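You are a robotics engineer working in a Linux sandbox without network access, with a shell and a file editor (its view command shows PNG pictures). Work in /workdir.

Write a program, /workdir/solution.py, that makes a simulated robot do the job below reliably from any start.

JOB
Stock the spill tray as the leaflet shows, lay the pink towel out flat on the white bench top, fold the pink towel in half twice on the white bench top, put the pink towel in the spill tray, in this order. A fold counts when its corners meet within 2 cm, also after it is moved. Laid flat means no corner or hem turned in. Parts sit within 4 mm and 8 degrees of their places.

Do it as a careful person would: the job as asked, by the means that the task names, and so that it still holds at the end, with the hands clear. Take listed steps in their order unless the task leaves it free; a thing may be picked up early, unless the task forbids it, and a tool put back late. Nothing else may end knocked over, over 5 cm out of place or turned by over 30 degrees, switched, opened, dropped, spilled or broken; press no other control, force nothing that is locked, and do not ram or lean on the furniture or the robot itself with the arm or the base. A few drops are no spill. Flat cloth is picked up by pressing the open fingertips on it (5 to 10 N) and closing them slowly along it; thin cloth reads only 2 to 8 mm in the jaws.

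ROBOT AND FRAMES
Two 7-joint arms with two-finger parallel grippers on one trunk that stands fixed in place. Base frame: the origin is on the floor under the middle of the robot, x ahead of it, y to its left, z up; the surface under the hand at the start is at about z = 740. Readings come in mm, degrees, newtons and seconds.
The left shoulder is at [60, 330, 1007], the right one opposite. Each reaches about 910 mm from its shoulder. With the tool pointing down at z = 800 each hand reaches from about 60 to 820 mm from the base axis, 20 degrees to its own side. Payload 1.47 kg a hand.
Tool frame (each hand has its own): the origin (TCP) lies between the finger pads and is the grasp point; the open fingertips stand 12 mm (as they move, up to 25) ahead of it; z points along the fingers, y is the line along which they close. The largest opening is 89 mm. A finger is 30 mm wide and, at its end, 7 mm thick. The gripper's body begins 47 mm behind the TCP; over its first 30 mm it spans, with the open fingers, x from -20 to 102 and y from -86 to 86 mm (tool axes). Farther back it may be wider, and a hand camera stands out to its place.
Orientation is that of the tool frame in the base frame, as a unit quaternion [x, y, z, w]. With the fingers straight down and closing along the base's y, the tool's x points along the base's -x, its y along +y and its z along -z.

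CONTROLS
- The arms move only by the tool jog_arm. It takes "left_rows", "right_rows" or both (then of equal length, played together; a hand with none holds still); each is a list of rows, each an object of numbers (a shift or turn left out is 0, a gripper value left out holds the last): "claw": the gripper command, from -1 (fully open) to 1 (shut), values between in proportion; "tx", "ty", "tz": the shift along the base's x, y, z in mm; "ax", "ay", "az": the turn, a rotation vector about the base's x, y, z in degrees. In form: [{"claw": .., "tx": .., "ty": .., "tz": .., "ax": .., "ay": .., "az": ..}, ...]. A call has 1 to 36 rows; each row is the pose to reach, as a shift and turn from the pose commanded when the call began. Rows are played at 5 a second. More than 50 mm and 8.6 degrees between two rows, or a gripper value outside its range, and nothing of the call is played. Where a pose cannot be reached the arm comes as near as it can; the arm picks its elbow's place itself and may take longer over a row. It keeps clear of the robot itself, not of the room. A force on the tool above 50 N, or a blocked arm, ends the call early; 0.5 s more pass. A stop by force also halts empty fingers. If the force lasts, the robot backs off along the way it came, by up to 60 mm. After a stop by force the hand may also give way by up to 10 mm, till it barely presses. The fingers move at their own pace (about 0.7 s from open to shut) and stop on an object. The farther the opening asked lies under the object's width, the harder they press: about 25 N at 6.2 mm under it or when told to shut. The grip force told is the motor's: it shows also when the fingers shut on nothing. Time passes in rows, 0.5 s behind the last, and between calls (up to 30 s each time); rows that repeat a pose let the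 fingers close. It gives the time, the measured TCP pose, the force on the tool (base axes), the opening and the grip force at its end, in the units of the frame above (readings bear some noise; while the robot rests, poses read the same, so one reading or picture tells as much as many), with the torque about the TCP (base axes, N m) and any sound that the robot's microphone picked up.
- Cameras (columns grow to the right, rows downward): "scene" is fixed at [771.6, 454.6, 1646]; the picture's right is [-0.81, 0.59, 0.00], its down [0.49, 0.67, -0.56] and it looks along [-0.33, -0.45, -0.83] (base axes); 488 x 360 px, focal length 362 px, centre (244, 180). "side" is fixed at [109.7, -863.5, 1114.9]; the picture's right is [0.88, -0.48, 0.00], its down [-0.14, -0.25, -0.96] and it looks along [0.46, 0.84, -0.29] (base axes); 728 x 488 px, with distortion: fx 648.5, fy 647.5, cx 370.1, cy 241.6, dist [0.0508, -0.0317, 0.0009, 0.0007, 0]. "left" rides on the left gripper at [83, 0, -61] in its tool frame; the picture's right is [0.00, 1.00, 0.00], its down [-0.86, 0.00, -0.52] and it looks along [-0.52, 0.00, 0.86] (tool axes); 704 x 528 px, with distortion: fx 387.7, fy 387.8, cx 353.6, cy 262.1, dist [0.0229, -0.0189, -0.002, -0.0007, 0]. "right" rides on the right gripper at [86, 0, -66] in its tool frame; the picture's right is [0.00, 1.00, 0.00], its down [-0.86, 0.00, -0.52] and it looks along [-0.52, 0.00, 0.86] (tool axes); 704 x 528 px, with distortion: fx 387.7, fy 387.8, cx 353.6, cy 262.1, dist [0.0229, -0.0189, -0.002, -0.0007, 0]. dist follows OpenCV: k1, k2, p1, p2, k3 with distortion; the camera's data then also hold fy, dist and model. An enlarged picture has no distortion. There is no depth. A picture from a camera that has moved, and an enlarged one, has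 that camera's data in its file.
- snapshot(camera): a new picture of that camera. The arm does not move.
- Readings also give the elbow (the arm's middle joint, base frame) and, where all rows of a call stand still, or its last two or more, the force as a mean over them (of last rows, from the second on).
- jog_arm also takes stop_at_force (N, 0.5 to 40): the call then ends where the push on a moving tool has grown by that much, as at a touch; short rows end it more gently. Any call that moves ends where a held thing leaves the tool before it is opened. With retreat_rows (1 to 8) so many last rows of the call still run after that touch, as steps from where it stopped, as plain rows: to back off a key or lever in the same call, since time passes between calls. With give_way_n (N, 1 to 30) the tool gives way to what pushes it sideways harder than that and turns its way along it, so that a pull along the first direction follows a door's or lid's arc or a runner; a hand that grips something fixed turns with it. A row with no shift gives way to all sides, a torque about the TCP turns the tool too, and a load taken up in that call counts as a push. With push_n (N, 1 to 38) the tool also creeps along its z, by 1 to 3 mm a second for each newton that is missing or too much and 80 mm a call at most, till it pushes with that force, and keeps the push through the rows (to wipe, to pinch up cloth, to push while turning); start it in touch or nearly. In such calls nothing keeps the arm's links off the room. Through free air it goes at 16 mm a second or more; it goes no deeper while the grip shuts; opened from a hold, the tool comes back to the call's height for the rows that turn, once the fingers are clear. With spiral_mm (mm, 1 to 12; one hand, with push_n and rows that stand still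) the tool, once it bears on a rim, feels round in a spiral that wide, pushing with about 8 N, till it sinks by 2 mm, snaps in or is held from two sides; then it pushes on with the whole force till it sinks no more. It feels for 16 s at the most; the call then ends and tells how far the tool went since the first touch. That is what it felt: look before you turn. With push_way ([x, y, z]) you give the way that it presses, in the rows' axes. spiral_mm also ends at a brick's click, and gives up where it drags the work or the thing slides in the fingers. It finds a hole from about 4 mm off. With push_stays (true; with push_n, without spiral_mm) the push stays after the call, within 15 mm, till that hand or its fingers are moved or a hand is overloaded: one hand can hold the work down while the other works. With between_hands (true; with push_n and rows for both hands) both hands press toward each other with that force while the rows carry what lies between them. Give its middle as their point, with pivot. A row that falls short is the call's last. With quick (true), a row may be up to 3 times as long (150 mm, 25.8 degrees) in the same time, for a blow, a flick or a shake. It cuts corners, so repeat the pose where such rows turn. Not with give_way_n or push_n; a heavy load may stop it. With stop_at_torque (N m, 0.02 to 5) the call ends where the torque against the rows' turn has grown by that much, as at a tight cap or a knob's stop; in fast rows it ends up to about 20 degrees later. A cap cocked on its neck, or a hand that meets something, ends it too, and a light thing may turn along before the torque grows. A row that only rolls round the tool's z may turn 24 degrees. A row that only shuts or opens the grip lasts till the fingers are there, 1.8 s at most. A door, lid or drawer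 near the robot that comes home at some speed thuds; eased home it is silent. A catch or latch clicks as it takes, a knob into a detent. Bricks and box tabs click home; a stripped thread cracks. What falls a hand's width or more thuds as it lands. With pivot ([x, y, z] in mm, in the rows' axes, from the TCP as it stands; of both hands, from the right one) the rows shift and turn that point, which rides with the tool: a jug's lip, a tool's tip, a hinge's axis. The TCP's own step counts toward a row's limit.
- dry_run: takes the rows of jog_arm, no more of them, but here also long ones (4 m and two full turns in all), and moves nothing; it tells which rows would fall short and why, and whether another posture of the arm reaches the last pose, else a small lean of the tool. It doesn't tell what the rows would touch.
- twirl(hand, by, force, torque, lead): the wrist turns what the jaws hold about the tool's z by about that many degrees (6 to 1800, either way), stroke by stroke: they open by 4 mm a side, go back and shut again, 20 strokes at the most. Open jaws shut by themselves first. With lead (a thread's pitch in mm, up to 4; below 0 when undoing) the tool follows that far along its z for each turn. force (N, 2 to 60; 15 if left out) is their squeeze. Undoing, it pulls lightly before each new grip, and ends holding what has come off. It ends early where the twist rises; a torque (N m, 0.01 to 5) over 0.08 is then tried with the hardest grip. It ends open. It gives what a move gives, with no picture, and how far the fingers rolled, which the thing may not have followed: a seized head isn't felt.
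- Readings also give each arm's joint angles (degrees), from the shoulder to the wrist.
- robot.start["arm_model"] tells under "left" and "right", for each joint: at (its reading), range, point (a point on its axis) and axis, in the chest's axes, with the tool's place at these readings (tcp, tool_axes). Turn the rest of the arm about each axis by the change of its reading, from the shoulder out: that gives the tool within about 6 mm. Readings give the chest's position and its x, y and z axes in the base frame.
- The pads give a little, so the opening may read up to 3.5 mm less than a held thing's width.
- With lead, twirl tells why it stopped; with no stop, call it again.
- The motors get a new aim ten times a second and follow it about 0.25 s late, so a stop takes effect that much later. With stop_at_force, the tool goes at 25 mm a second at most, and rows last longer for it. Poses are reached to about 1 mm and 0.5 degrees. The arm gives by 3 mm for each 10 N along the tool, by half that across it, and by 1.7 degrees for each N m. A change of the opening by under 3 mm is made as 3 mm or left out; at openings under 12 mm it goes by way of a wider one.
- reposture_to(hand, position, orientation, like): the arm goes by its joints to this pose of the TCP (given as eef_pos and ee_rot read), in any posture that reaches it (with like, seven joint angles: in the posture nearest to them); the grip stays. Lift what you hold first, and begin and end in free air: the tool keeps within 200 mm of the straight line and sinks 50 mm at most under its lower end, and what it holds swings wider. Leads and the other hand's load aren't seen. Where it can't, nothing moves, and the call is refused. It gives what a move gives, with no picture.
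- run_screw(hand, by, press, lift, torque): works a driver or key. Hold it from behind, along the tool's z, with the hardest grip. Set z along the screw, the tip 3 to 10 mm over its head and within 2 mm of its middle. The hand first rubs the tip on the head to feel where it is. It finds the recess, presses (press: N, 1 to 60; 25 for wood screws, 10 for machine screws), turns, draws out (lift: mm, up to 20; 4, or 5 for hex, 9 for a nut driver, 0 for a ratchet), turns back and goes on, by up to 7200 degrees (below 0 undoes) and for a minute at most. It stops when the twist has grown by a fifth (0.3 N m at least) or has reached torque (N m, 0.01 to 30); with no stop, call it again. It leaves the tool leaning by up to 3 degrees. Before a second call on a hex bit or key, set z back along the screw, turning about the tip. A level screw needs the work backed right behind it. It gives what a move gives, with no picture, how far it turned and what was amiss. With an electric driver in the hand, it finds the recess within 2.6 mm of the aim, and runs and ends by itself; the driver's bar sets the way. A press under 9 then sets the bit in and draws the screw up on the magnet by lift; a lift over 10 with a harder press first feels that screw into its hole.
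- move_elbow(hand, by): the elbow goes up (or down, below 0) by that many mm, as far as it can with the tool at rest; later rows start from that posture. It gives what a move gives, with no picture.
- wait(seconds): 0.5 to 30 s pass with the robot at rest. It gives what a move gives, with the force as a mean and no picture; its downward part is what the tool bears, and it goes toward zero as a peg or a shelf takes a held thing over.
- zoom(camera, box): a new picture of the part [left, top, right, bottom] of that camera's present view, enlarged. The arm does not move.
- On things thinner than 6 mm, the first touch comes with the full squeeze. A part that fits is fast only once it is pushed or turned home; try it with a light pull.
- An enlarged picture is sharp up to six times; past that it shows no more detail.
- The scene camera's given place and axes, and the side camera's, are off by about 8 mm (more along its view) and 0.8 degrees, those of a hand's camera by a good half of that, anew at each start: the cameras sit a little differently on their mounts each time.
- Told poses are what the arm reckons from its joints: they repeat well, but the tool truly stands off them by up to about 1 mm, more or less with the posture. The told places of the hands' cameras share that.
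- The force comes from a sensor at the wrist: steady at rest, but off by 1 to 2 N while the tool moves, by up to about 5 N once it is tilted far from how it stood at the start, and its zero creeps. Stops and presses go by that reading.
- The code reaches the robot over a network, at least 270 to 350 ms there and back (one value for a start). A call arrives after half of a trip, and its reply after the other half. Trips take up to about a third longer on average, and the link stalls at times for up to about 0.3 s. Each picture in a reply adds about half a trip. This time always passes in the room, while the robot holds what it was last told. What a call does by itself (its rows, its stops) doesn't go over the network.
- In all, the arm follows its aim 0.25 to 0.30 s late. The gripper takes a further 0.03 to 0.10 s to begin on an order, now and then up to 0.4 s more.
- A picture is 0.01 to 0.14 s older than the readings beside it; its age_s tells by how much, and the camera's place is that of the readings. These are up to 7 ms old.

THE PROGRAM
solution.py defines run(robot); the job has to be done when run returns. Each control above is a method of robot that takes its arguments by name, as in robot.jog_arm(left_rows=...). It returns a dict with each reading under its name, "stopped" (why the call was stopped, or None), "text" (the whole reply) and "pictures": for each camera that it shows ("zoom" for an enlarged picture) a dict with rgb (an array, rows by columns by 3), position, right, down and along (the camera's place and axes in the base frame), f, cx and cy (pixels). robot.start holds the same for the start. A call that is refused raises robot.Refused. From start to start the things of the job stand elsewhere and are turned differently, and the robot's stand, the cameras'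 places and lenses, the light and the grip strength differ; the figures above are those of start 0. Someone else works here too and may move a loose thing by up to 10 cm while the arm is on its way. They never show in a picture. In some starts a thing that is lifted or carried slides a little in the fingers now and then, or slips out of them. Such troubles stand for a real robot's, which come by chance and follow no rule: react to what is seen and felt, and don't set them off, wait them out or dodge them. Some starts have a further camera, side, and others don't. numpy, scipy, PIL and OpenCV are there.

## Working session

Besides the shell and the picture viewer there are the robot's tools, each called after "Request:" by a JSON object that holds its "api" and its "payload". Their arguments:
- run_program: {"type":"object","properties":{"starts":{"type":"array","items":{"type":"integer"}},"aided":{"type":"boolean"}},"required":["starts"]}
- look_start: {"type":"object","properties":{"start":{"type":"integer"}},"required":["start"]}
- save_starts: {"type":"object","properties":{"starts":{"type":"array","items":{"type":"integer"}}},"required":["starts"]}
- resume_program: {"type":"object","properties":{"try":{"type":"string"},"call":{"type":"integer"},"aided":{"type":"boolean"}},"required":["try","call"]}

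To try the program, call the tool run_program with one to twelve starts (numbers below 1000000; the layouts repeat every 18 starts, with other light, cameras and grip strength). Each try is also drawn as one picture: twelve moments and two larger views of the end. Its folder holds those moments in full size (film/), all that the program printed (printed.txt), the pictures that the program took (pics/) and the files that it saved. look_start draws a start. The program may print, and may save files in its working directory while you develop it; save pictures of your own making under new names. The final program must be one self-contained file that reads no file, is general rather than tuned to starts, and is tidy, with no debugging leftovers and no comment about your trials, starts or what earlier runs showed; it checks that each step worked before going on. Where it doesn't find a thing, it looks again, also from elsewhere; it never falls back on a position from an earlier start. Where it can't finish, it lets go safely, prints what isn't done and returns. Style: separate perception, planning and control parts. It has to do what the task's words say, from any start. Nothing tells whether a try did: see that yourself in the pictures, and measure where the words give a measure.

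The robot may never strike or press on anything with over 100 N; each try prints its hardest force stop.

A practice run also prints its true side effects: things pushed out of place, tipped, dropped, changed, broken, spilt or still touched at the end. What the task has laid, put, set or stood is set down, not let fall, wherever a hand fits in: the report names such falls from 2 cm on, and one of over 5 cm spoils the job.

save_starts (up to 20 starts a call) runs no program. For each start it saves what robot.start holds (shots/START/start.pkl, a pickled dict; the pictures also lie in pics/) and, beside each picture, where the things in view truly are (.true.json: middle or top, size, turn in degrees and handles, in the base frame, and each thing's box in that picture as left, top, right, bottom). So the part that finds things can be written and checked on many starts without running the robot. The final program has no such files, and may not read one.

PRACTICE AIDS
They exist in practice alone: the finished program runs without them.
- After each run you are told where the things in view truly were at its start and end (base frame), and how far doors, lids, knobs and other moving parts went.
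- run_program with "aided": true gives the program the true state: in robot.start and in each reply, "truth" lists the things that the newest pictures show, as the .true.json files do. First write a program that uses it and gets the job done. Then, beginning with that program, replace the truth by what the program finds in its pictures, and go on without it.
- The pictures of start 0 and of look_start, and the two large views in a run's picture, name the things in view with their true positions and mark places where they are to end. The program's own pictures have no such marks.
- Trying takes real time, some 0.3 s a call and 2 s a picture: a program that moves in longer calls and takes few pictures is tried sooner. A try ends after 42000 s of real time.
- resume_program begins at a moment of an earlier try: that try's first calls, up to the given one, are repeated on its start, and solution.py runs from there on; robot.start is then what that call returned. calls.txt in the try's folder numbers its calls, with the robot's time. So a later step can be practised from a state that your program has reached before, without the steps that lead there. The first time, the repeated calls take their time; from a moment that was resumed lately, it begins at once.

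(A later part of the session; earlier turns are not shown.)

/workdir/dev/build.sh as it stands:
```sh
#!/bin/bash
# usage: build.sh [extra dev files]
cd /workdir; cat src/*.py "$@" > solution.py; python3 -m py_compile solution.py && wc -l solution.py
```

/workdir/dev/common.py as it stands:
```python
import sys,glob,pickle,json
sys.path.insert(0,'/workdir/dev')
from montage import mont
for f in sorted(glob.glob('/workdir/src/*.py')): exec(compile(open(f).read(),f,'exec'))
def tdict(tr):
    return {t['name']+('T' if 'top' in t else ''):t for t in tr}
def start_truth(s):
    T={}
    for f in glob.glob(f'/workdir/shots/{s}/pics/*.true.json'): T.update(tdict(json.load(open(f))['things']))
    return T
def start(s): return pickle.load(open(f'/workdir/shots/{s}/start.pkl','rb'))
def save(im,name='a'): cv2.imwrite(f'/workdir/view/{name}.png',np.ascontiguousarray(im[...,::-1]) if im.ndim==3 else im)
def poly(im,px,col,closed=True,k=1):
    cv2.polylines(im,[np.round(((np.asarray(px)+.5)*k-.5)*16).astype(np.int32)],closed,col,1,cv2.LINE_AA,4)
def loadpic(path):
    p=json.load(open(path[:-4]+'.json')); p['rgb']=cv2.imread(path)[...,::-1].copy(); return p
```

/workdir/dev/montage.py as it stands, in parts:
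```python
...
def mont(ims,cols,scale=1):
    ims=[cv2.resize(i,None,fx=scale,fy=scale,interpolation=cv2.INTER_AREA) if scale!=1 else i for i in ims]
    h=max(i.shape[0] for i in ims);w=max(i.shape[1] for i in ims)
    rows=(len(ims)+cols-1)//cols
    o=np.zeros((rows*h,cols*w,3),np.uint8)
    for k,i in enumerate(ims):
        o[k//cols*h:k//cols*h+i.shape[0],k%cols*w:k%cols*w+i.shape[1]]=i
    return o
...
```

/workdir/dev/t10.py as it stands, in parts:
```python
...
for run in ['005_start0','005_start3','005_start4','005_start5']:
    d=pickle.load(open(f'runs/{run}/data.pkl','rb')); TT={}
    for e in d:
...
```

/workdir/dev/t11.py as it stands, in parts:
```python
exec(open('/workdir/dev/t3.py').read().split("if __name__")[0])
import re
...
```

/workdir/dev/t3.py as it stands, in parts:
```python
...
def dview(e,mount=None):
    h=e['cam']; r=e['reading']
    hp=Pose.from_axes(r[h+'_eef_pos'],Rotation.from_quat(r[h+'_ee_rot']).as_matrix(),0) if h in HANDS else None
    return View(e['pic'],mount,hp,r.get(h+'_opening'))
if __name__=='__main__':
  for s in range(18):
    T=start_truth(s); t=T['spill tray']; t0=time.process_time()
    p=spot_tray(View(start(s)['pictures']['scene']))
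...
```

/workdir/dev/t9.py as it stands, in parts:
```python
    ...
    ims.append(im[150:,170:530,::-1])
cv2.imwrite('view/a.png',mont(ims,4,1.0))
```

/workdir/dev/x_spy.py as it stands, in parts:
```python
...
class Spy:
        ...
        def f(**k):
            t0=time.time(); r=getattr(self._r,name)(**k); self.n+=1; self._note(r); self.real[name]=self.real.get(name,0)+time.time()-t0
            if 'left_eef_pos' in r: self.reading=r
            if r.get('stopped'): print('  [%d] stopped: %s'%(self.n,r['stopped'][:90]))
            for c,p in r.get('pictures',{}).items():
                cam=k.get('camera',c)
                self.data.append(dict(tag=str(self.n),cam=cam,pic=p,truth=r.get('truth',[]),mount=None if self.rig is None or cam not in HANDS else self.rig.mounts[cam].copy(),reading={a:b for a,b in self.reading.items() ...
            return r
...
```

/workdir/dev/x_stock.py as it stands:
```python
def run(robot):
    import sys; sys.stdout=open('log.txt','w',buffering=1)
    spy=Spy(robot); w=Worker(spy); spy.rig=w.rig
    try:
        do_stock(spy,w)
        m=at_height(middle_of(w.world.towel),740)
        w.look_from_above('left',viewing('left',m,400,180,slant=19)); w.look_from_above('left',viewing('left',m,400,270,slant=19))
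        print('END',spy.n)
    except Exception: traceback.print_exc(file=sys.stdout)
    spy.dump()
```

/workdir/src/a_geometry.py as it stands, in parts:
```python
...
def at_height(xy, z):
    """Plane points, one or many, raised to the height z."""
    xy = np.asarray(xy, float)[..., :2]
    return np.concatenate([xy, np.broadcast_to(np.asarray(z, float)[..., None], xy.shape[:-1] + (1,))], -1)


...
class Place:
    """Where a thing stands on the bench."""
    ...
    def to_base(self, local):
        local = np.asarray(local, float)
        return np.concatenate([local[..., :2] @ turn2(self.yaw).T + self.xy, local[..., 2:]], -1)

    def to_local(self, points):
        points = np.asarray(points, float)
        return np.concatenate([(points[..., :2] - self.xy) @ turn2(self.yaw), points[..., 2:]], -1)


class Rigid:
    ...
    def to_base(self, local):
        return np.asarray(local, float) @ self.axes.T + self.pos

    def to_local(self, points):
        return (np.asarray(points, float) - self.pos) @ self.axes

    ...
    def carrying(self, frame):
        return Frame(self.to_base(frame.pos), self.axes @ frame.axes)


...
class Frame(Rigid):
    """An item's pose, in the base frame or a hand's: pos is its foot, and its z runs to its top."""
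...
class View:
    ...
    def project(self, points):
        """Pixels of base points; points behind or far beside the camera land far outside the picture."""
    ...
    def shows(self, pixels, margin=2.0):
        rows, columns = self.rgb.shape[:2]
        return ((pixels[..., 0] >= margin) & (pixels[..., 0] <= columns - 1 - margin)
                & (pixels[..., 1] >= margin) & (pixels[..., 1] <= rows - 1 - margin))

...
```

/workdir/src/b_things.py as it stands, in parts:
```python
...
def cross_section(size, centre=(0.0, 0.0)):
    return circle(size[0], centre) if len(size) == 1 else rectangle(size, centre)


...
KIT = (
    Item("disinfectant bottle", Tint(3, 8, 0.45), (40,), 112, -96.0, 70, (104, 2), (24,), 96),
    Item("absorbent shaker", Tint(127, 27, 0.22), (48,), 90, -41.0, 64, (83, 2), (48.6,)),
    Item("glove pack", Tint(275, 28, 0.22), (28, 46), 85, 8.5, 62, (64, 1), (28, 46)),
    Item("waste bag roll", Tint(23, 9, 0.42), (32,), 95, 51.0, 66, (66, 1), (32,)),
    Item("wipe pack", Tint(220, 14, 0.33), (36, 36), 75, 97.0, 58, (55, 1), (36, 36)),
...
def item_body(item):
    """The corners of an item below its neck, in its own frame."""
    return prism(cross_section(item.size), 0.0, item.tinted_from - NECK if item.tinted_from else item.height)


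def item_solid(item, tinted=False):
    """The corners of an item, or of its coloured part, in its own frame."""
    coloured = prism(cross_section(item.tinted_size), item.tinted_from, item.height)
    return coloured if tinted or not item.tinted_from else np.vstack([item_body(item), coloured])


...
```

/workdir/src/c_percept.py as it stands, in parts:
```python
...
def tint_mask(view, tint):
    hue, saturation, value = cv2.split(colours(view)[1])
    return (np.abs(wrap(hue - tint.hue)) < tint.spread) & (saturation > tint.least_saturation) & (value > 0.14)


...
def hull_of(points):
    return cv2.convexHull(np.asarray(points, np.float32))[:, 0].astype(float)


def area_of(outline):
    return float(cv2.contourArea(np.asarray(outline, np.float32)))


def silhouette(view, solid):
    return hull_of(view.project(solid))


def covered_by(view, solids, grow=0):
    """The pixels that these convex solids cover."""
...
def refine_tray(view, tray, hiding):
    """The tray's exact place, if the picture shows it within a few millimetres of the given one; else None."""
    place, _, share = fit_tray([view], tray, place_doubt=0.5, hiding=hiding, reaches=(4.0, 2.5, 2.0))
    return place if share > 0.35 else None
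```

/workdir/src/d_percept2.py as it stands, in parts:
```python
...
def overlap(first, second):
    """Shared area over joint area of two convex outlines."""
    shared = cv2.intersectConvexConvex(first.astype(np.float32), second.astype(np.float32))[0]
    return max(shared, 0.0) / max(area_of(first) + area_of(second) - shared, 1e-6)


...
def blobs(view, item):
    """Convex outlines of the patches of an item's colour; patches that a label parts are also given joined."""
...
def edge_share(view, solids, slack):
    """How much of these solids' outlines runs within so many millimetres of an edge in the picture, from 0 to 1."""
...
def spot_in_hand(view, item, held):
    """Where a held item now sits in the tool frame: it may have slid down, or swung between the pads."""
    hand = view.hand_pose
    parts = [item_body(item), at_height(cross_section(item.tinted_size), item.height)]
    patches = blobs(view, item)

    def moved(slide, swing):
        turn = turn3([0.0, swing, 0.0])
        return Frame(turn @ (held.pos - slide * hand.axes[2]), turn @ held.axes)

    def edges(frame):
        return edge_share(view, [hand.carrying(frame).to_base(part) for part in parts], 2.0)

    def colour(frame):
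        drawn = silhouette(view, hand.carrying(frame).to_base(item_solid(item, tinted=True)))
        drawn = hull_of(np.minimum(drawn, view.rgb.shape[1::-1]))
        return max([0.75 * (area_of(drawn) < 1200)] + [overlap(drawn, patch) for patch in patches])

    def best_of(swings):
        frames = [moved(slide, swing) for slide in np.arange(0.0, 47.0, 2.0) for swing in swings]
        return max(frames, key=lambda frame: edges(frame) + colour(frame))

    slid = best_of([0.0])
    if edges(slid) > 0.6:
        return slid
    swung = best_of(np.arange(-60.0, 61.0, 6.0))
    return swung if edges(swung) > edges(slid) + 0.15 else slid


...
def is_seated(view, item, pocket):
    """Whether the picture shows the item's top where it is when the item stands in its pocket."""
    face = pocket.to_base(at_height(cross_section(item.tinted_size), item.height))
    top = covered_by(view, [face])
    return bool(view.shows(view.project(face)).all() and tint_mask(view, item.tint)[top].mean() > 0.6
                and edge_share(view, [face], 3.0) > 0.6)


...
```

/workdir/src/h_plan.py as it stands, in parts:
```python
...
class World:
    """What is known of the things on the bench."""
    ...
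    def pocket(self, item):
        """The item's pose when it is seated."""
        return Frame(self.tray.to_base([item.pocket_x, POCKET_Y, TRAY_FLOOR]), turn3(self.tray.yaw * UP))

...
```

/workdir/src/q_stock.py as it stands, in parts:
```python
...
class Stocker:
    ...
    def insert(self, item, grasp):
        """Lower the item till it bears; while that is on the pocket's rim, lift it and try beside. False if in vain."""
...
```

```bash
cd /workdir && sed -i 's/return place if share > 0.35 else None/return place if share > 0.5 else None/' src/c_percept.py && time python3 dev/t11.py; cat dev/x_e1.py dev/x_e2.py dev/x_e4.py dev/x_e6.py
```

```text
_start1 [(1.0, 0.16, 0.0), (0.97, 0.11, 0.0), (0.77, 0.0, 0.0), (1.0, 0.0, 0.0), (1.0, 0.0, 0.0)]
start10 []
start11 [(0.78, 0.0, 0.0), (0.87, 0.0, 0.0), (0.83, 0.0, 0.0), (0.89, 0.0, 0.0), ('HAND', '177', 'disinf', array([ 0.,  0., 16.]), 0), (0.9, 0.0, 0.0), ('HAND', '215', 'disinf', array([-1.,  1., 24.]), 0)]
start12 [(0.99, 0.0, 0.0), (1.0, 0.0, 0.0), (1.0, 0.0, 0.0), (0.88, 0.0, 0.0), (0.83, 0.0, 0.0), (0.58, 0.0, 0.0), (0.78, 0.0, 0.0)]
_start2 [(1.0, 0.3, 0.22), ('HAND', '58', 'disinf', array([-0.,  0., 35.]), 0)]
_start3 [(1.0, 0.0, 0.0), (0.99, 0.0, 0.0), (0.75, 0.0, 0.0), (1.0, 0.36, 0.0), (0.95, 0.0, 0.0)]
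_start4 [(0.99, 0.0, 0.0), (0.95, 0.0, 0.0), (1.0, 0.0, 0.0), (1.0, 0.0, 0.0), ('SEAT', '159', 'waste ', False, True), (1.0, 0.0, 0.0)]
_start5 [(1.0, 0.27, 0.0), (0.98, 0.23, 0.0), (0.93, 0.3, 0.0), (1.0, 0.35, 0.32), (1.0, 0.28, 0.0)]
_start6 [(1.0, 0.38, 0.0), (1.0, 0.33, 0.0), (0.91, 0.29, 0.0), (1.0, 0.0, 0.0), (1.0, 0.0, 0.0)]
_start7 [(1.0, 0.39, 0.0), (1.0, 0.34, 0.0)]
_start8 [(1.0, 0.19, 0.03), (1.0, 0.28, 0.04), (1.0, 0.0, 0.0), (0.98, 0.0, 0.0)]
_start9 []
def run(robot):
    spy,w,rig=S0(robot)
    try:
        spy.fixed={c:rig.call('snapshot',camera=c)['pictures'][c] for c in('side','scene')}
        tw(spy); c=corners(spy); mid=np.array(spy.T['pink towel']['centre'])
        # right takes corner 2, left corner 3
        d2=unit((mid-c[2])[:2]); d3=unit((mid-c[3])[:2])
        pr=Pose(at_height(c[2][:2]+18*d2,850),wound('right',c[2],bearing(d2)))
        pl=Pose(at_height(c[3][:2]+18*d3,850),wound('left',c[3],bearing(d3)))
        print(pr,pl)
        rig.move('right',pr.at_z(1000),pr); rig.look('right')
        pinch(rig,{'right':pr}); rig.look('right'); zoom_on(rig,'side',c[2],70); tw(spy)
        rig.move('left',pl.at_z(1000),pl); rig.look('left')
        pinch(rig,{'left':pl}); rig.look('left'); tw(spy)
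        rig.follow({'left':[pl.at_z(820)],'right':[pr.at_z(820)]},speed=100); rig.look('left'); rig.look('right'); zoom_on(rig,'side',c[2]+[0,0,50],70); tw(spy)
        L=Pose(np.array([480,230,1120.]),pl.yaw); R=Pose(np.array([480,-30,1120.]),pr.yaw)
        rig.follow({'left':[L],'right':[R]},speed=150); zoom_on(rig,'side',[480,100,950],250); zoom_on(rig,'scene',[480,100,950],250); tw(spy)
        print(rig.force('left'),rig.force('right'),rig.opening('left'),rig.opening('right'))
        for k in range(5):
            L=L.shifted([0,4]); R=R.shifted([0,-4]); rig.follow({'left':[L]*3,'right':[R]*3}); tw(spy)
            print(L.pos[1]-R.pos[1],rig.force('left'),rig.force('right'),rig.opening('left'),rig.opening('right'))
            if abs(rig.force('left')[1]-rig.force('right')[1])>4: break
        zoom_on(rig,'side',[480,100,950],250); rig.look('left'); rig.look('right')
        rig.follow({'left':[L.shifted([160,0,-50]),L.shifted([160,0,-90]),L.shifted([-130,0,-340])],'right':[R.shifted([160,0,-50]),R.shifted([160,0,-90]),R.shifted([-130,0,-340])]},speed=120)
        zoom_on(rig,'side',[480,100,780],200); tw(spy)
        rig.grip({'left':40,'right':40})
        rig.follow({h:[rig.pose(h).shifted([0,0,100])] for h in HANDS}); tw(spy)
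        w.park('right')
        w.look_from_above('left',viewing('left',[480,100,740],430,180)); tw(spy)
    except Exception: traceback.print_exc(file=__import__('sys').stdout)
    spy.dump()
def run(robot):
    spy,w,rig=S0(robot)
    try:
        spy.fixed={c:rig.call('snapshot',camera=c)['pictures'][c] for c in('side',)}
        o,c=overview(w,(440,130)); tw(spy)
        u=-unit(c[2]+c[3]-c[0]-c[1]); v=unit(c[0]-c[1])
        pr=easy('right',edge_at(o,c[2]+18*v,-u)+14*u,bearing(v)); pl=easy('left',edge_at(o,c[3]-18*v,-u)+14*u,bearing(v))
        hover(w,{'left':pl,'right':pr})
        pinch3(rig,{'right':pr,'left':pl},40); tw(spy); zoom_on(rig,'side',rig.pose('right').pos-[0,0,15],45)
        c2=corners(spy)[:,:2]; sh=(c2[0]+c2[1]-c[0]-c[1])/2
        tr=Pose(at_height(edge_at(o,c[1]+18*v,u)+sh-30*u,780),pr.yaw,-15*u); tl=Pose(at_height(edge_at(o,c[0]-18*v,u)+sh-30*u,780),pl.yaw,-15*u)
        A={'left':arc(rig.pose('left'),tl,90),'right':arc(rig.pose('right'),tr,90)}
        go(rig,A,speed=120); zoom_on(rig,'side',rig.pose('right').pos-[30,0,15],70); tw(spy); print(tr,tl)
        rig.grip({'left':26,'right':26}); zoom_on(rig,'side',rig.pose('right').pos-[30,0,15],70); tw(spy)
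        rig.follow({h:[rig.pose(h).shifted([*(25*u),40]),rig.pose(h).shifted([*(25*u),100])] for h in HANDS},speed=100); zoom_on(rig,'side',[520,30,770],100); tw(spy,'fold1')
        o,c=overview(w,(500,130))
        u=-unit(c[1]+c[2]-c[0]-c[3]); v=unit(c[0]-c[3])
        pl=easy('left',edge_at(o,c[1]-55*v,-u)+16*u,bearing(v))
        hover(w,{'left':pl})
        pinch3(rig,{'left':pl},48,thick=6); rig.look('left'); tw(spy)
        c2=corners(spy)[:,:2]; sh=(c2[0]-c[0])@u*u
        tl=Pose(at_height(edge_at(o,c[0]-55*v,u)+sh-30*u,792),pl.yaw,-35*u); print(tl)
        A=arc(rig.pose('left'),tl,125)
        go(rig,{'left':A[:6]},speed=120); zoom_on(rig,'side',[520,100,820],130); tw(spy)
        go(rig,{'left':A[6:]},speed=120); zoom_on(rig,'scene' if 0 else 'side',[520,260,780],100); tw(spy)
        rig.grip({'left':30})
        rig.follow({h:[rig.pose(h).shifted([*(40*u),40]),rig.pose(h).shifted([*(40*u),100])] for h in ['left']},speed=100); zoom_on(rig,'side',[520,240,760],80); tw(spy,'fold2')
        o,c=overview(w,(500,230))
    except Exception: traceback.print_exc(file=__import__('sys').stdout)
    spy.dump()
def spread4(spy):
    c=corners(spy); print('  corners rel',(c-c[0]).astype(int).tolist(),'max',max(norm((a-b)[:2]) for a in c for b in c))
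def run(robot):
    spy,w,rig=S0(robot)
    try:
        spy.fixed={c:rig.call('snapshot',camera=c)['pictures'][c] for c in('side',)}
        o=outline_of(rig.look('left')); c=quad(o)
        u=-unit(c[1]+c[2]-c[0]-c[3]); v=unit(c[0]-c[3])
        if VAR=='C':
            m=c.mean(0)+15*v
            pl=easy('left',m,bearing(v)); hover(w,{'left':pl}); pinch3(rig,{'left':pl},76,thick=6); zoom_on(rig,'side',[*m,770],80); tw(spy)
            p=rig.pose('left')
            go(rig,{'left':[p.at_z(960)]},speed=100); zoom_on(rig,'side',[*m,860],130); tw(spy)
            go(rig,{'left':[p.shifted(110*u).at_z(960),p.shifted(100*u).at_z(935),p.shifted(-40*u).at_z(810),replace(p.shifted(-90*u).at_z(778),lean=30*u)]},speed=100); zoom_on(rig,'side',[*m,780],100); tw(spy)
            rig.grip({'left':44}); back=-u
        else:
            side,inset,op,way,short,lean={'A':(58,1,50,u,62,40),'B':(20,14,44,v,28,30),'D':(26,3,60,u,62,40)}[VAR]
            pl=easy('left',edge_at(o,c[1]-side*v,-u)+inset*u,bearing(way))
            if way is u: pl=replace(pl,yaw=wound('left',pl.pos,bearing(-u)))
            hover(w,{'left':pl})
            pinch3(rig,{'left':pl},op,thick=6); zoom_on(rig,'side',rig.pose('left').pos,60); tw(spy)
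            c2=corners(spy)[:,:2]; sh=(c2[0]-c[0])@u*u
            tl=Pose(at_height(edge_at(o,c[0]-side*v,u)+sh-short*u,792),pl.yaw,-lean*u); print(tl)
            A=arc(rig.pose('left'),tl,125)
            go(rig,{'left':A[:7]},speed=120); zoom_on(rig,'side',[520,100,820],130); tw(spy)
            go(rig,{'left':A[7:]},speed=120); zoom_on(rig,'side',[520,240,780],100); tw(spy)
            rig.grip({'left':30}); back=u
        rig.follow({h:[rig.pose(h).shifted([*(40*back),40]),rig.pose(h).shifted([*(40*back),100])] for h in ['left']},speed=100); tw(spy,'fold2'); spread4(spy)
        m=spy.T['pink towel']['centre']; zoom_on(rig,'side',m,80)
        rig.move('left',viewing('left',m,260,270,slant=19)); rig.look('left')
    except Exception: traceback.print_exc(file=__import__('sys').stdout)
    spy.dump()
def spread4(spy):
    c=corners(spy); print('  corners rel',(c-c[0]).astype(int).tolist(),'max',round(max(norm((a-b)[:2]) for a in c for b in c),1))
def run(robot):
    spy,w,rig=S0(robot)
    try:
        spy.fixed={c:rig.call('snapshot',camera=c)['pictures'][c] for c in('side','scene')}
        c=np.array([[567.0, 323.0], [573.0, 128.0], [431.0, 134.0], [422.0, 315.0]]); spread4(spy)
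        u=unit(c[0]+c[3]-c[1]-c[2]); v=unit(c[1]-c[2])
        side,inset,op,way={'A':(70,26,76,u),'B':(42,26,60,u),'C':(30,36,56,unit(u+v))}[VAR]
        p=easy('left',c[0]-side*v-inset*u,bearing(way)); hover(w,{'left':p})
        pinch3(rig,{'left':p},op,push=9,thick=26); zoom_on(rig,'scene',rig.pose('left').pos,80); tw(spy); spread4(spy)
        p=rig.pose('left'); L=170
        go(rig,{'left':[p.shifted([0,0,30]),p.shifted([*(-60*u),140]),p.shifted([*(-150*u),200])]},speed=120); zoom_on(rig,'side',rig.pose('left').pos-[0,0,90],120); tw(spy); spread4(spy)
        go(rig,{'left':[p.shifted([*(-190*u),200]),p.shifted([*(-180*u),165]),p.shifted([*(-130*u),135]),p.shifted([*(-70*u),85]),p.shifted([*(-25*u),35]),p.shifted([0,0,8])]},speed=100); zoom_on(rig,'scene',rig.pose('left').pos,110); tw(spy); spread4(spy)
        rig.call('jog_arm',left_rows=[{'claw':claw_for(o)} for o in np.linspace(28,op,6)]); spread4(spy); go(rig,{'left':[p.at_z(900)]},speed=100); tw(spy); spread4(spy)
        m=spy.T['pink towel']['centre']; zoom_on(rig,'side',m,80)
        rig.move('left',viewing('left',m,260,180,slant=19)); rig.look('left')
    except Exception: traceback.print_exc(file=__import__('sys').stdout)
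    spy.dump()
real	0m6.111s
user	0m6.056s
sys	0m0.313s
```

```bash
cd /workdir && cat > dev/t12.py <<'EOF'
exec(open('/workdir/dev/t3.py').read().split("if __name__")[0])
ims=[]
for run,tag,it,mode in [('026_start11','177',KIT[0],0),('026_start11','215',KIT[0],0),('026_start2','58',KIT[0],0),('026_start4','159',KIT[3],1)]:
    d=pickle.load(open(f'runs/{run}/data.pkl','rb')); e=[x for x in d if x['tag']==tag][0]; v=dview(e,e['mount']); T=tdict(e['truth']); im=v.rgb.copy()
    if mode==0:
        held=Frame(np.array([0,0,it.grip_height*1.]),np.diag([-1.,1,-1])); f=spot_in_hand(v,it,held)
        print(v.hand_pose.to_local(T[it.name]['centre']),f.pos)
        for fr,col in ((held,(0,255,0)),(f,(0,0,255))):
            for part in (item_body(it),item_solid(it,True)): poly(im,silhouette(v,v.hand_pose.carrying(fr).to_base(part)),col)
    else:
        t=T['spill tray']; W=World(Place(np.array(t['centre'][:2])+[1,1],t['yaw']),None,220)
        face=W.pocket(it).to_base(at_height(cross_section(it.tinted_size), it.height)); poly(im,v.project(face),(0,255,0))
        print(tint_mask(v,it.tint)[covered_by(v,[face])].mean(),edge_share(v,[face],3.0))
    ims.append(im[...,::-1])
cv2.imwrite('view/a.png',mont(ims,2,0.9))
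EOF
python3 dev/t12.py
```

```text
[-0.34 -0.47 13.7 ] [-0.03 -0.   86.  ]
[ 1.07 -0.99 14.5 ] [ 0.09  0.06 94.  ]
[ 0.46 -0.06 12.9 ] [  0.06   0.03 104.  ]
0.5741419526824392 1.0
```

View /workdir/view/a.png

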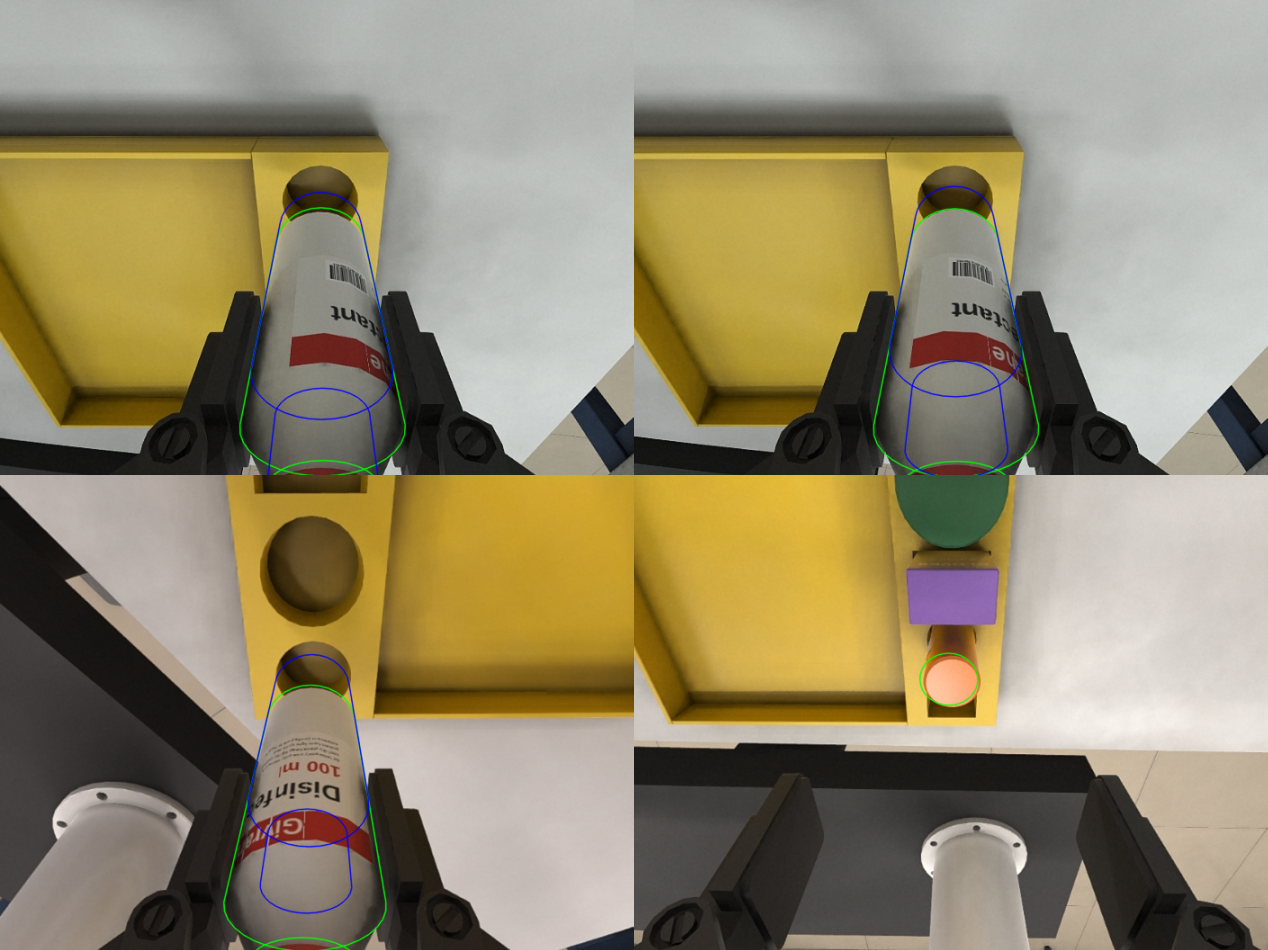

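```bash
cd /workdir && python3 - <<'EOF'
import sys; sys.path.insert(0,'/workdir/dev'); from ed import *
p='src/d_percept2.py'
sub(p,'''        drawn = silhouette(view, hand.carrying(frame).to_base(item_solid(item, tinted=True)))
        drawn = hull_of(np.minimum(drawn, view.rgb.shape[1::-1]))
        return max([0.75 * (area_of(drawn) < 1200)] + [overlap(drawn, patch) for patch in patches])
''','''        solid = hand.carrying(frame).to_base(item_solid(item, tinted=True))
        if item.tinted_from:
            inside = tinted[covered_by(view, [solid])]
            return (inside.sum() + 0.8 * 2000) / (inside.size + 2000)
        drawn = hull_of(np.minimum(silhouette(view, solid), view.rgb.shape[1::-1]))
        return max([0.0] + [overlap(drawn, patch) for patch in patches])
''')
sub(p,'''    patches = blobs(view, item)

    def moved''','''    patches, tinted = blobs(view, item), tint_mask(view, item.tint)

    def moved''')
sub(p,'''    return bool(view.shows(view.project(face)).all() and tint_mask(view, item.tint)[top].mean() > 0.6
                and edge_share(view, [face], 3.0) > 0.6)''','''    tinted = tint_mask(view, replace(item.tint, least_saturation=0.6 * item.tint.least_saturation))
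    return bool(view.shows(view.project(face)).all() and tinted[top].mean() > 0.55
                and edge_share(view, [face], 3.0) > 0.6)''')
EOF
python3 dev/t11.py | sed 's/([0-9., ]*), *//g'
```

```text
_start1 [(1.0, 0.0, 0.0)]
start10 []
start11 [(0.9, 0.0, 0.0)]
start12 [(0.78, 0.0, 0.0)]
_start2 [(1.0, 0.3, 0.22)]
_start3 [(0.95, 0.0, 0.0)]
_start4 [(1.0, 0.0, 0.0)]
_start5 [(1.0, 0.28, 0.0)]
_start6 [(1.0, 0.0, 0.0)]
_start7 [(1.0, 0.34, 0.0)]
_start8 [(0.98, 0.0, 0.0)]
_start9 []
```

```bash
cd /workdir && dev/build.sh dev/x_spy.py dev/x_stock.py
```

```text
1622 solution.py
```

Request:
{"api": "run_program", "payload": {"starts": [13,14,15,16,17,2,5,7,8,9,10,11], "aided": true}}

```text
start 13: the program ran to its end; ended at 314 s after 156 calls; force stops 0; side effects: none; picture: runs/027_start13/film.png
truly, at the start (base frame, mm): spill tray middle [446.0, -359.0, 756.0], turned -130.0 degrees; disinfectant bottle middle [592.0, 127.0, 796.0], turned 109.0 degrees; absorbent shaker middle [351.0, 292.0, 785.0], turned -172.0 degrees; glove pack middle [300.0, 142.0, 782.0], turned -68.0 degrees; waste bag roll middle [553.0, -38.0, 787.0], turned -175.0 degrees; wipe pack middle [468.0, 178.0, 777.0], turned -111.0 degrees; pink towel middle [449.0, 3.0, 758.0], its own corners [[464.0, 27.0, 743.0], [524.0, -104.0, 743.0], [376.0, -128.0, 744.0], [425.0, 167.0, 743.0]], 39% lying open; white bench top top [578.0, -130.0, 740.0], turned -90.0 degrees; spill tray top [419.0, -337.0, 744.0], turned -130.0 degrees; leaflet middle [758.0, -350.0, 873.0], turned -90.0 degrees
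truly, at the end (base frame, mm): spill tray middle [446.0, -359.0, 756.0], turned -130.0 degrees; disinfectant bottle middle [583.0, -351.0, 800.0], turned -51.0 degrees; absorbent shaker middle [548.0, -392.0, 789.0], turned -17.0 degrees; glove pack middle [515.0, -431.0, 786.0], turned 49.0 degrees; waste bag roll middle [489.0, -463.0, 791.0], turned 69.0 degrees; wipe pack middle [458.0, -498.0, 781.0], turned 49.0 degrees; pink towel middle [449.0, 3.0, 758.0], its own corners [[464.0, 27.0, 743.0], [524.0, -104.0, 743.0], [376.0, -128.0, 744.0], [425.0, 167.0, 743.0]], 39% lying open; white bench top top [578.0, -130.0, 740.0], turned -90.0 degrees; spill tray top [419.0, -337.0, 744.0], turned -130.0 degrees

start 14: the program ran to its end; ended at 406 s after 191 calls; force stops 0; side effects: none; picture: runs/027_start14/film.png
truly, at the start (base frame, mm): spill tray middle [505.0, -258.0, 756.0], turned -137.0 degrees; disinfectant bottle middle [738.0, 168.0, 796.0], turned 45.0 degrees; absorbent shaker middle [656.0, 280.0, 785.0], turned -133.0 degrees; glove pack middle [563.0, 265.0, 782.0], turned -66.0 degrees; waste bag roll middle [554.0, 115.0, 787.0], turned 132.0 degrees; wipe pack middle [584.0, -6.0, 777.0], turned 27.0 degrees; pink towel middle [417.0, 122.0, 761.0], its own corners [[442.0, 144.0, 743.0], [466.0, 2.0, 743.0], [324.0, 16.0, 743.0], [449.0, 182.0, 783.0]], 32% lying open; white bench top top [628.0, 20.0, 740.0], turned -90.0 degrees; spill tray top [482.0, -233.0, 744.0], turned -137.0 degrees
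truly, at the end (base frame, mm): spill tray middle [505.0, -258.0, 756.0], turned -137.0 degrees; disinfectant bottle middle [642.0, -266.0, 800.0], turned -35.0 degrees; absorbent shaker middle [602.0, -303.0, 789.0], turned 39.0 degrees; glove pack middle [566.0, -337.0, 786.0], turned 43.0 degrees; waste bag roll middle [535.0, -366.0, 791.0], turned -50.0 degrees; wipe pack middle [503.0, -397.0, 781.0], turned -137.0 degrees; pink towel middle [417.0, 122.0, 761.0], its own corners [[442.0, 144.0, 743.0], [466.0, 2.0, 743.0], [324.0, 16.0, 743.0], [449.0, 182.0, 783.0]], 32% lying open; white bench top top [628.0, 20.0, 740.0], turned -90.0 degrees; spill tray top [482.0, -233.0, 744.0], turned -137.0 degrees

start 15: the program ran to its end; ended at 460 s after 227 calls; force stops 0; side effects: none; picture: runs/027_start15/film.png
truly, at the start (base frame, mm): spill tray middle [538.0, -334.0, 756.0], turned -130.0 degrees; disinfectant bottle middle [740.0, 359.0, 796.0], turned 106.0 degrees; absorbent shaker middle [540.0, 405.0, 785.0], turned -6.0 degrees; glove pack middle [709.0, 100.0, 782.0], turned 134.0 degrees; waste bag roll middle [598.0, 318.0, 787.0], turned 146.0 degrees; wipe pack middle [408.0, 303.0, 777.0], turned -12.0 degrees; pink towel middle [490.0, 32.0, 761.0], its own corners [[502.0, 70.0, 743.0], [590.0, -48.0, 743.0], [444.0, -83.0, 743.0], [509.0, 66.0, 805.0]], 28% lying open; white bench top top [678.0, -30.0, 740.0], turned -90.0 degrees; spill tray top [511.0, -312.0, 744.0], turned -130.0 degrees
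truly, at the end (base frame, mm): spill tray middle [538.0, -334.0, 756.0], turned -130.0 degrees; disinfectant bottle middle [676.0, -323.0, 800.0], turned -84.0 degrees; absorbent shaker middle [640.0, -365.0, 789.0], turned 165.0 degrees; glove pack middle [608.0, -403.0, 786.0], turned 50.0 degrees; waste bag roll middle [581.0, -435.0, 791.0], turned -44.0 degrees; wipe pack middle [551.0, -472.0, 781.0], turned 140.0 degrees; pink towel middle [490.0, 32.0, 761.0], its own corners [[502.0, 70.0, 743.0], [590.0, -48.0, 743.0], [444.0, -83.0, 743.0], [509.0, 66.0, 805.0]], 28% lying open; white bench top top [678.0, -30.0, 740.0], turned -90.0 degrees; spill tray top [511.0, -312.0, 744.0], turned -130.0 degrees

start 16: the program ran to its end; ended at 360 s after 183 calls; force stops 0; side effects: none; picture: runs/027_start16/film.png
truly, at the start (base frame, mm): spill tray middle [452.0, -265.0, 756.0], turned -165.0 degrees; disinfectant bottle middle [445.0, 347.0, 796.0], turned -126.0 degrees; absorbent shaker middle [334.0, 213.0, 785.0], turned -38.0 degrees; glove pack middle [512.0, 107.0, 782.0], turned -18.0 degrees; waste bag roll middle [591.0, 297.0, 787.0], turned 66.0 degrees; wipe pack middle [630.0, 409.0, 777.0], turned 57.0 degrees; pink towel middle [329.0, 55.0, 761.0], its own corners [[349.0, 77.0, 743.0], [401.0, -48.0, 743.0], [264.0, -56.0, 743.0], [294.0, 205.0, 786.0]], 34% lying open; white bench top top [578.0, -80.0, 740.0], turned -90.0 degrees; spill tray top [443.0, -232.0, 744.0], turned -165.0 degrees; leaflet middle [768.0, -246.0, 873.0], turned -98.0 degrees
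truly, at the end (base frame, mm): spill tray middle [452.0, -265.0, 756.0], turned -165.0 degrees; disinfectant bottle middle [570.0, -335.0, 800.0], turned -171.0 degrees; absorbent shaker middle [517.0, -350.0, 789.0], turned -101.0 degrees; glove pack middle [470.0, -362.0, 786.0], turned 15.0 degrees; waste bag roll middle [427.0, -374.0, 791.0], turned 18.0 degrees; wipe pack middle [385.0, -386.0, 781.0], turned 15.0 degrees; pink towel middle [329.0, 56.0, 760.0], its own corners [[349.0, 77.0, 743.0], [401.0, -48.0, 743.0], [264.0, -56.0, 743.0], [302.0, 224.0, 743.0]], 35% lying open; white bench top top [578.0, -80.0, 740.0], turned -90.0 degrees; spill tray top [443.0, -232.0, 744.0], turned -165.0 degrees

start 17: the program ran to its end; ended at 423 s after 217 calls; force stops 0; side effects: none; picture: runs/027_start17/film.png
truly, at the start (base frame, mm): spill tray middle [438.0, -263.0, 756.0], turned -85.0 degrees; disinfectant bottle middle [719.0, 172.0, 796.0], turned 117.0 degrees; absorbent shaker middle [451.0, 370.0, 785.0], turned 145.0 degrees; glove pack middle [488.0, 143.0, 782.0], turned -14.0 degrees; waste bag roll middle [466.0, 234.0, 787.0], turned -75.0 degrees; wipe pack middle [340.0, 345.0, 777.0], turned -148.0 degrees; pink towel middle [379.0, 37.0, 760.0], its own corners [[403.0, 72.0, 743.0], [453.0, -55.0, 743.0], [284.0, -71.0, 743.0], [380.0, 94.0, 794.0]], 30% lying open; white bench top top [578.0, -80.0, 740.0], turned -90.0 degrees; spill tray top [404.0, -267.0, 744.0], turned -85.0 degrees; leaflet middle [728.0, -194.0, 873.0], turned -97.0 degrees
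truly, at the end (base frame, mm): spill tray middle [438.0, -263.0, 756.0], turned -85.0 degrees; disinfectant bottle middle [527.0, -158.0, 800.0], turned -28.0 degrees; absorbent shaker middle [533.0, -212.0, 789.0], turned -14.0 degrees; glove pack middle [537.0, -263.0, 786.0], turned -85.0 degrees; waste bag roll middle [540.0, -304.0, 791.0], turned 126.0 degrees; wipe pack middle [546.0, -351.0, 781.0], turned 5.0 degrees; pink towel middle [379.0, 37.0, 760.0], its own corners [[403.0, 72.0, 743.0], [453.0, -55.0, 743.0], [284.0, -71.0, 743.0], [380.0, 94.0, 794.0]], 30% lying open; white bench top top [578.0, -80.0, 740.0], turned -90.0 degrees; spill tray top [404.0, -267.0, 744.0], turned -85.0 degrees

start 2: the program ran to its end; ended at 457 s after 238 calls; force stops 0; side effects: none; picture: runs/027_start2/film.png
truly, at the start (base frame, mm): spill tray middle [429.0, -270.0, 756.0], turned 54.0 degrees; disinfectant bottle middle [503.0, 354.0, 796.0], turned -141.0 degrees; absorbent shaker middle [464.0, 249.0, 785.0], turned 12.0 degrees; glove pack middle [371.0, 421.0, 782.0], turned -113.0 degrees; waste bag roll middle [417.0, 346.0, 787.0], turned -64.0 degrees; wipe pack middle [677.0, 159.0, 777.0], turned -98.0 degrees; pink towel middle [420.0, 26.0, 761.0], its own corners [[448.0, 39.0, 743.0], [465.0, -98.0, 743.0], [296.0, -46.0, 743.0], [453.0, 50.0, 806.0]], 30% lying open; white bench top top [578.0, -80.0, 740.0], turned -90.0 degrees; spill tray top [457.0, -290.0, 744.0], turned 54.0 degrees; leaflet middle [740.0, -155.0, 873.0], turned -89.0 degrees
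truly, at the end (base frame, mm): spill tray middle [429.0, -270.0, 756.0], turned 54.0 degrees; disinfectant bottle middle [292.0, -291.0, 800.0], turned -176.0 degrees; absorbent shaker middle [326.0, -246.0, 789.0], turned 22.0 degrees; glove pack middle [355.0, -205.0, 786.0], turned 54.0 degrees; waste bag roll middle [380.0, -171.0, 791.0], turned -85.0 degrees; wipe pack middle [407.0, -134.0, 781.0], turned -126.0 degrees; pink towel middle [420.0, 26.0, 761.0], its own corners [[448.0, 39.0, 743.0], [465.0, -98.0, 743.0], [296.0, -46.0, 743.0], [453.0, 50.0, 806.0]], 30% lying open; white bench top top [578.0, -80.0, 740.0], turned -90.0 degrees; spill tray top [457.0, -290.0, 744.0], turned 54.0 degrees

start 5: the program ran to its end; ended at 366 s after 182 calls; force stops 0; side effects: none; picture: runs/027_start5/film.png
truly, at the start (base frame, mm): spill tray middle [544.0, -403.0, 756.0], turned 38.0 degrees; disinfectant bottle middle [695.0, 284.0, 796.0], turned -37.0 degrees; absorbent shaker middle [441.0, 190.0, 785.0], turned 105.0 degrees; glove pack middle [758.0, 162.0, 782.0], turned -99.0 degrees; waste bag roll middle [746.0, -96.0, 787.0], turned 18.0 degrees; wipe pack middle [499.0, -160.0, 777.0], turned 79.0 degrees; pink towel middle [468.0, 37.0, 761.0], its own corners [[481.0, 65.0, 743.0], [559.0, -49.0, 743.0], [397.0, -85.0, 743.0], [471.0, 85.0, 805.0]], 29% lying open; white bench top top [678.0, -130.0, 740.0], turned -90.0 degrees; spill tray top [565.0, -430.0, 744.0], turned 38.0 degrees
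truly, at the end (base frame, mm): spill tray middle [544.0, -403.0, 756.0], turned 38.0 degrees; disinfectant bottle middle [408.0, -385.0, 800.0], turned -29.0 degrees; absorbent shaker middle [451.0, -351.0, 789.0], turned 83.0 degrees; glove pack middle [490.0, -320.0, 786.0], turned -142.0 degrees; waste bag roll middle [523.0, -294.0, 791.0], turned 27.0 degrees; wipe pack middle [560.0, -264.0, 781.0], turned 38.0 degrees; pink towel middle [468.0, 37.0, 761.0], its own corners [[481.0, 65.0, 743.0], [559.0, -49.0, 743.0], [397.0, -85.0, 743.0], [471.0, 85.0, 805.0]], 29% lying open; white bench top top [678.0, -130.0, 740.0], turned -90.0 degrees; spill tray top [565.0, -430.0, 744.0], turned 38.0 degrees

start 7: the program ran to its end; ended at 390 s after 187 calls; force stops 0; side effects: none; picture: runs/027_start7/film.png
truly, at the start (base frame, mm): spill tray middle [535.0, -371.0, 756.0], turned 117.0 degrees; disinfectant bottle middle [429.0, 226.0, 796.0], turned 31.0 degrees; absorbent shaker middle [671.0, 198.0, 785.0], turned -61.0 degrees; glove pack middle [837.0, 176.0, 782.0], turned -168.0 degrees; waste bag roll middle [572.0, -154.0, 787.0], turned -56.0 degrees; wipe pack middle [577.0, 311.0, 777.0], turned -154.0 degrees; pink towel middle [522.0, 19.0, 760.0], its own corners [[540.0, 43.0, 743.0], [610.0, -70.0, 743.0], [456.0, -109.0, 743.0], [522.0, 76.0, 806.0]], 33% lying open; white bench top top [678.0, -130.0, 740.0], turned -90.0 degrees; spill tray top [565.0, -355.0, 744.0], turned 117.0 degrees
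truly, at the end (base frame, mm): spill tray middle [535.0, -371.0, 756.0], turned 117.0 degrees; disinfectant bottle middle [490.0, -502.0, 800.0], turned 88.0 degrees; absorbent shaker middle [466.0, -453.0, 789.0], turned -9.0 degrees; glove pack middle [442.0, -407.0, 786.0], turned -63.0 degrees; waste bag roll middle [425.0, -371.0, 791.0], turned -48.0 degrees; wipe pack middle [403.0, -329.0, 781.0], turned -63.0 degrees; pink towel middle [522.0, 19.0, 760.0], its own corners [[540.0, 43.0, 743.0], [610.0, -70.0, 743.0], [456.0, -109.0, 743.0], [522.0, 76.0, 806.0]], 33% lying open; white bench top top [678.0, -130.0, 740.0], turned -90.0 degrees; spill tray top [565.0, -355.0, 744.0], turned 117.0 degrees

start 8: the program ran to its end; ended at 493 s after 247 calls; force stops 0; side effects: none; picture: runs/027_start8/film.png
truly, at the start (base frame, mm): spill tray middle [554.0, -505.0, 756.0], turned -27.0 degrees; disinfectant bottle middle [822.0, 118.0, 796.0], turned 69.0 degrees; absorbent shaker middle [655.0, 259.0, 785.0], turned 141.0 degrees; glove pack middle [398.0, 232.0, 782.0], turned 106.0 degrees; waste bag roll middle [607.0, 342.0, 787.0], turned 57.0 degrees; wipe pack middle [687.0, 168.0, 777.0], turned 147.0 degrees; pink towel middle [465.0, -22.0, 759.0], its own corners [[483.0, -9.0, 743.0], [546.0, -127.0, 743.0], [380.0, -135.0, 743.0], [472.0, 124.0, 743.0]], 36% lying open; white bench top top [678.0, -130.0, 740.0], turned -90.0 degrees; spill tray top [538.0, -536.0, 744.0], turned -27.0 degrees
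truly, at the end (base frame, mm): spill tray middle [554.0, -505.0, 756.0], turned -27.0 degrees; disinfectant bottle middle [513.0, -373.0, 800.0], turned -23.0 degrees; absorbent shaker middle [564.0, -399.0, 789.0], turned 84.0 degrees; glove pack middle [607.0, -421.0, 786.0], turned -27.0 degrees; waste bag roll middle [644.0, -441.0, 791.0], turned -30.0 degrees; wipe pack middle [685.0, -461.0, 781.0], turned 63.0 degrees; pink towel middle [465.0, -22.0, 759.0], its own corners [[483.0, -9.0, 743.0], [546.0, -127.0, 743.0], [380.0, -135.0, 743.0], [472.0, 124.0, 743.0]], 36% lying open; white bench top top [678.0, -130.0, 740.0], turned -90.0 degrees; spill tray top [538.0, -536.0, 744.0], turned -27.0 degrees

start 9: the program ran to its end; ended at 328 s after 177 calls; force stops 0; side effects: none; picture: runs/027_start9/film.png
truly, at the start (base frame, mm): spill tray middle [578.0, -310.0, 756.0], turned 1.0 degrees; disinfectant bottle middle [434.0, 280.0, 796.0], turned -34.0 degrees; absorbent shaker middle [378.0, 50.0, 785.0], turned -171.0 degrees; glove pack middle [555.0, 99.0, 782.0], turned -133.0 degrees; waste bag roll middle [645.0, -96.0, 787.0], turned 115.0 degrees; wipe pack middle [609.0, 207.0, 777.0], turned -59.0 degrees; pink towel middle [479.0, -63.0, 760.0], its own corners [[503.0, -28.0, 743.0], [553.0, -155.0, 743.0], [384.0, -170.0, 743.0], [480.0, -6.0, 794.0]], 30% lying open; white bench top top [678.0, -180.0, 740.0], turned -90.0 degrees; spill tray top [578.0, -345.0, 744.0], turned 1.0 degrees
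truly, at the end (base frame, mm): spill tray middle [578.0, -310.0, 756.0], turned 1.0 degrees; disinfectant bottle middle [479.0, -214.0, 800.0], turned -93.0 degrees; absorbent shaker middle [536.0, -213.0, 789.0], turned 85.0 degrees; glove pack middle [585.0, -212.0, 786.0], turned -179.0 degrees; waste bag roll middle [627.0, -211.0, 791.0], turned 85.0 degrees; wipe pack middle [673.0, -210.0, 781.0], turned -89.0 degrees; pink towel middle [479.0, -63.0, 760.0], its own corners [[503.0, -28.0, 743.0], [553.0, -155.0, 743.0], [384.0, -170.0, 743.0], [480.0, -6.0, 794.0]], 30% lying open; white bench top top [678.0, -180.0, 740.0], turned -90.0 degrees; spill tray top [578.0, -345.0, 744.0], turned 1.0 degrees

start 10: the program ran to its end; ended at 457 s after 219 calls; force stops 0; side effects: none; picture: runs/027_start10/film.png
truly, at the start (base frame, mm): spill tray middle [552.0, -402.0, 756.0], turned 26.0 degrees; disinfectant bottle middle [763.0, 202.0, 796.0], turned -31.0 degrees; absorbent shaker middle [660.0, 171.0, 785.0], turned 12.0 degrees; glove pack middle [433.0, 369.0, 782.0], turned -27.0 degrees; waste bag roll middle [824.0, 286.0, 787.0], turned -118.0 degrees; wipe pack middle [688.0, 39.0, 777.0], turned -21.0 degrees; pink towel middle [449.0, -66.0, 760.0], its own corners [[476.0, -41.0, 743.0], [507.0, -177.0, 743.0], [361.0, -170.0, 743.0], [433.0, -14.0, 794.0]], 32% lying open; white bench top top [678.0, -130.0, 740.0], turned -90.0 degrees; spill tray top [566.0, -433.0, 744.0], turned 26.0 degrees
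truly, at the end (base frame, mm): spill tray middle [552.0, -402.0, 756.0], turned 26.0 degrees; disinfectant bottle middle [423.0, -354.0, 800.0], turned -64.0 degrees; absorbent shaker middle [472.0, -330.0, 789.0], turned -24.0 degrees; glove pack middle [517.0, -310.0, 786.0], turned -154.0 degrees; waste bag roll middle [554.0, -291.0, 791.0], turned -151.0 degrees; wipe pack middle [596.0, -271.0, 781.0], turned -65.0 degrees; pink towel middle [449.0, -66.0, 760.0], its own corners [[476.0, -41.0, 743.0], [507.0, -177.0, 743.0], [361.0, -170.0, 743.0], [433.0, -14.0, 794.0]], 32% lying open; white bench top top [678.0, -130.0, 740.0], turned -90.0 degrees; spill tray top [566.0, -433.0, 744.0], turned 26.0 degrees

start 11: the program ran to its end; ended at 348 s after 171 calls; force stops 0; side effects: none; picture: runs/027_start11/film.png
truly, at the start (base frame, mm): spill tray middle [464.0, -403.0, 756.0], turned -169.0 degrees; disinfectant bottle middle [457.0, 301.0, 796.0], turned 32.0 degrees; absorbent shaker middle [670.0, 161.0, 785.0], turned 103.0 degrees; glove pack middle [444.0, 178.0, 782.0], turned 90.0 degrees; waste bag roll middle [262.0, 197.0, 787.0], turned 137.0 degrees; wipe pack middle [628.0, -170.0, 777.0], turned 75.0 degrees; pink towel middle [339.0, 33.0, 761.0], its own corners [[351.0, 64.0, 743.0], [411.0, -63.0, 743.0], [251.0, -76.0, 743.0], [391.0, 77.0, 787.0]], 28% lying open; white bench top top [578.0, -80.0, 740.0], turned -90.0 degrees; spill tray top [457.0, -369.0, 744.0], turned -169.0 degrees; leaflet middle [767.0, -200.0, 873.0], turned -89.0 degrees
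truly, at the end (base frame, mm): spill tray middle [464.0, -403.0, 756.0], turned -169.0 degrees; disinfectant bottle middle [577.0, -480.0, 800.0], turned -32.0 degrees; absorbent shaker middle [524.0, -490.0, 789.0], turned 70.0 degrees; glove pack middle [474.0, -501.0, 786.0], turned 11.0 degrees; waste bag roll middle [433.0, -508.0, 791.0], turned -107.0 degrees; wipe pack middle [389.0, -518.0, 781.0], turned 101.0 degrees; pink towel middle [339.0, 33.0, 761.0], its own corners [[351.0, 64.0, 743.0], [411.0, -63.0, 743.0], [251.0, -76.0, 743.0], [391.0, 77.0, 787.0]], 28% lying open; white bench top top [578.0, -80.0, 740.0], turned -90.0 degrees; spill tray top [457.0, -369.0, 744.0], turned -169.0 degrees
```

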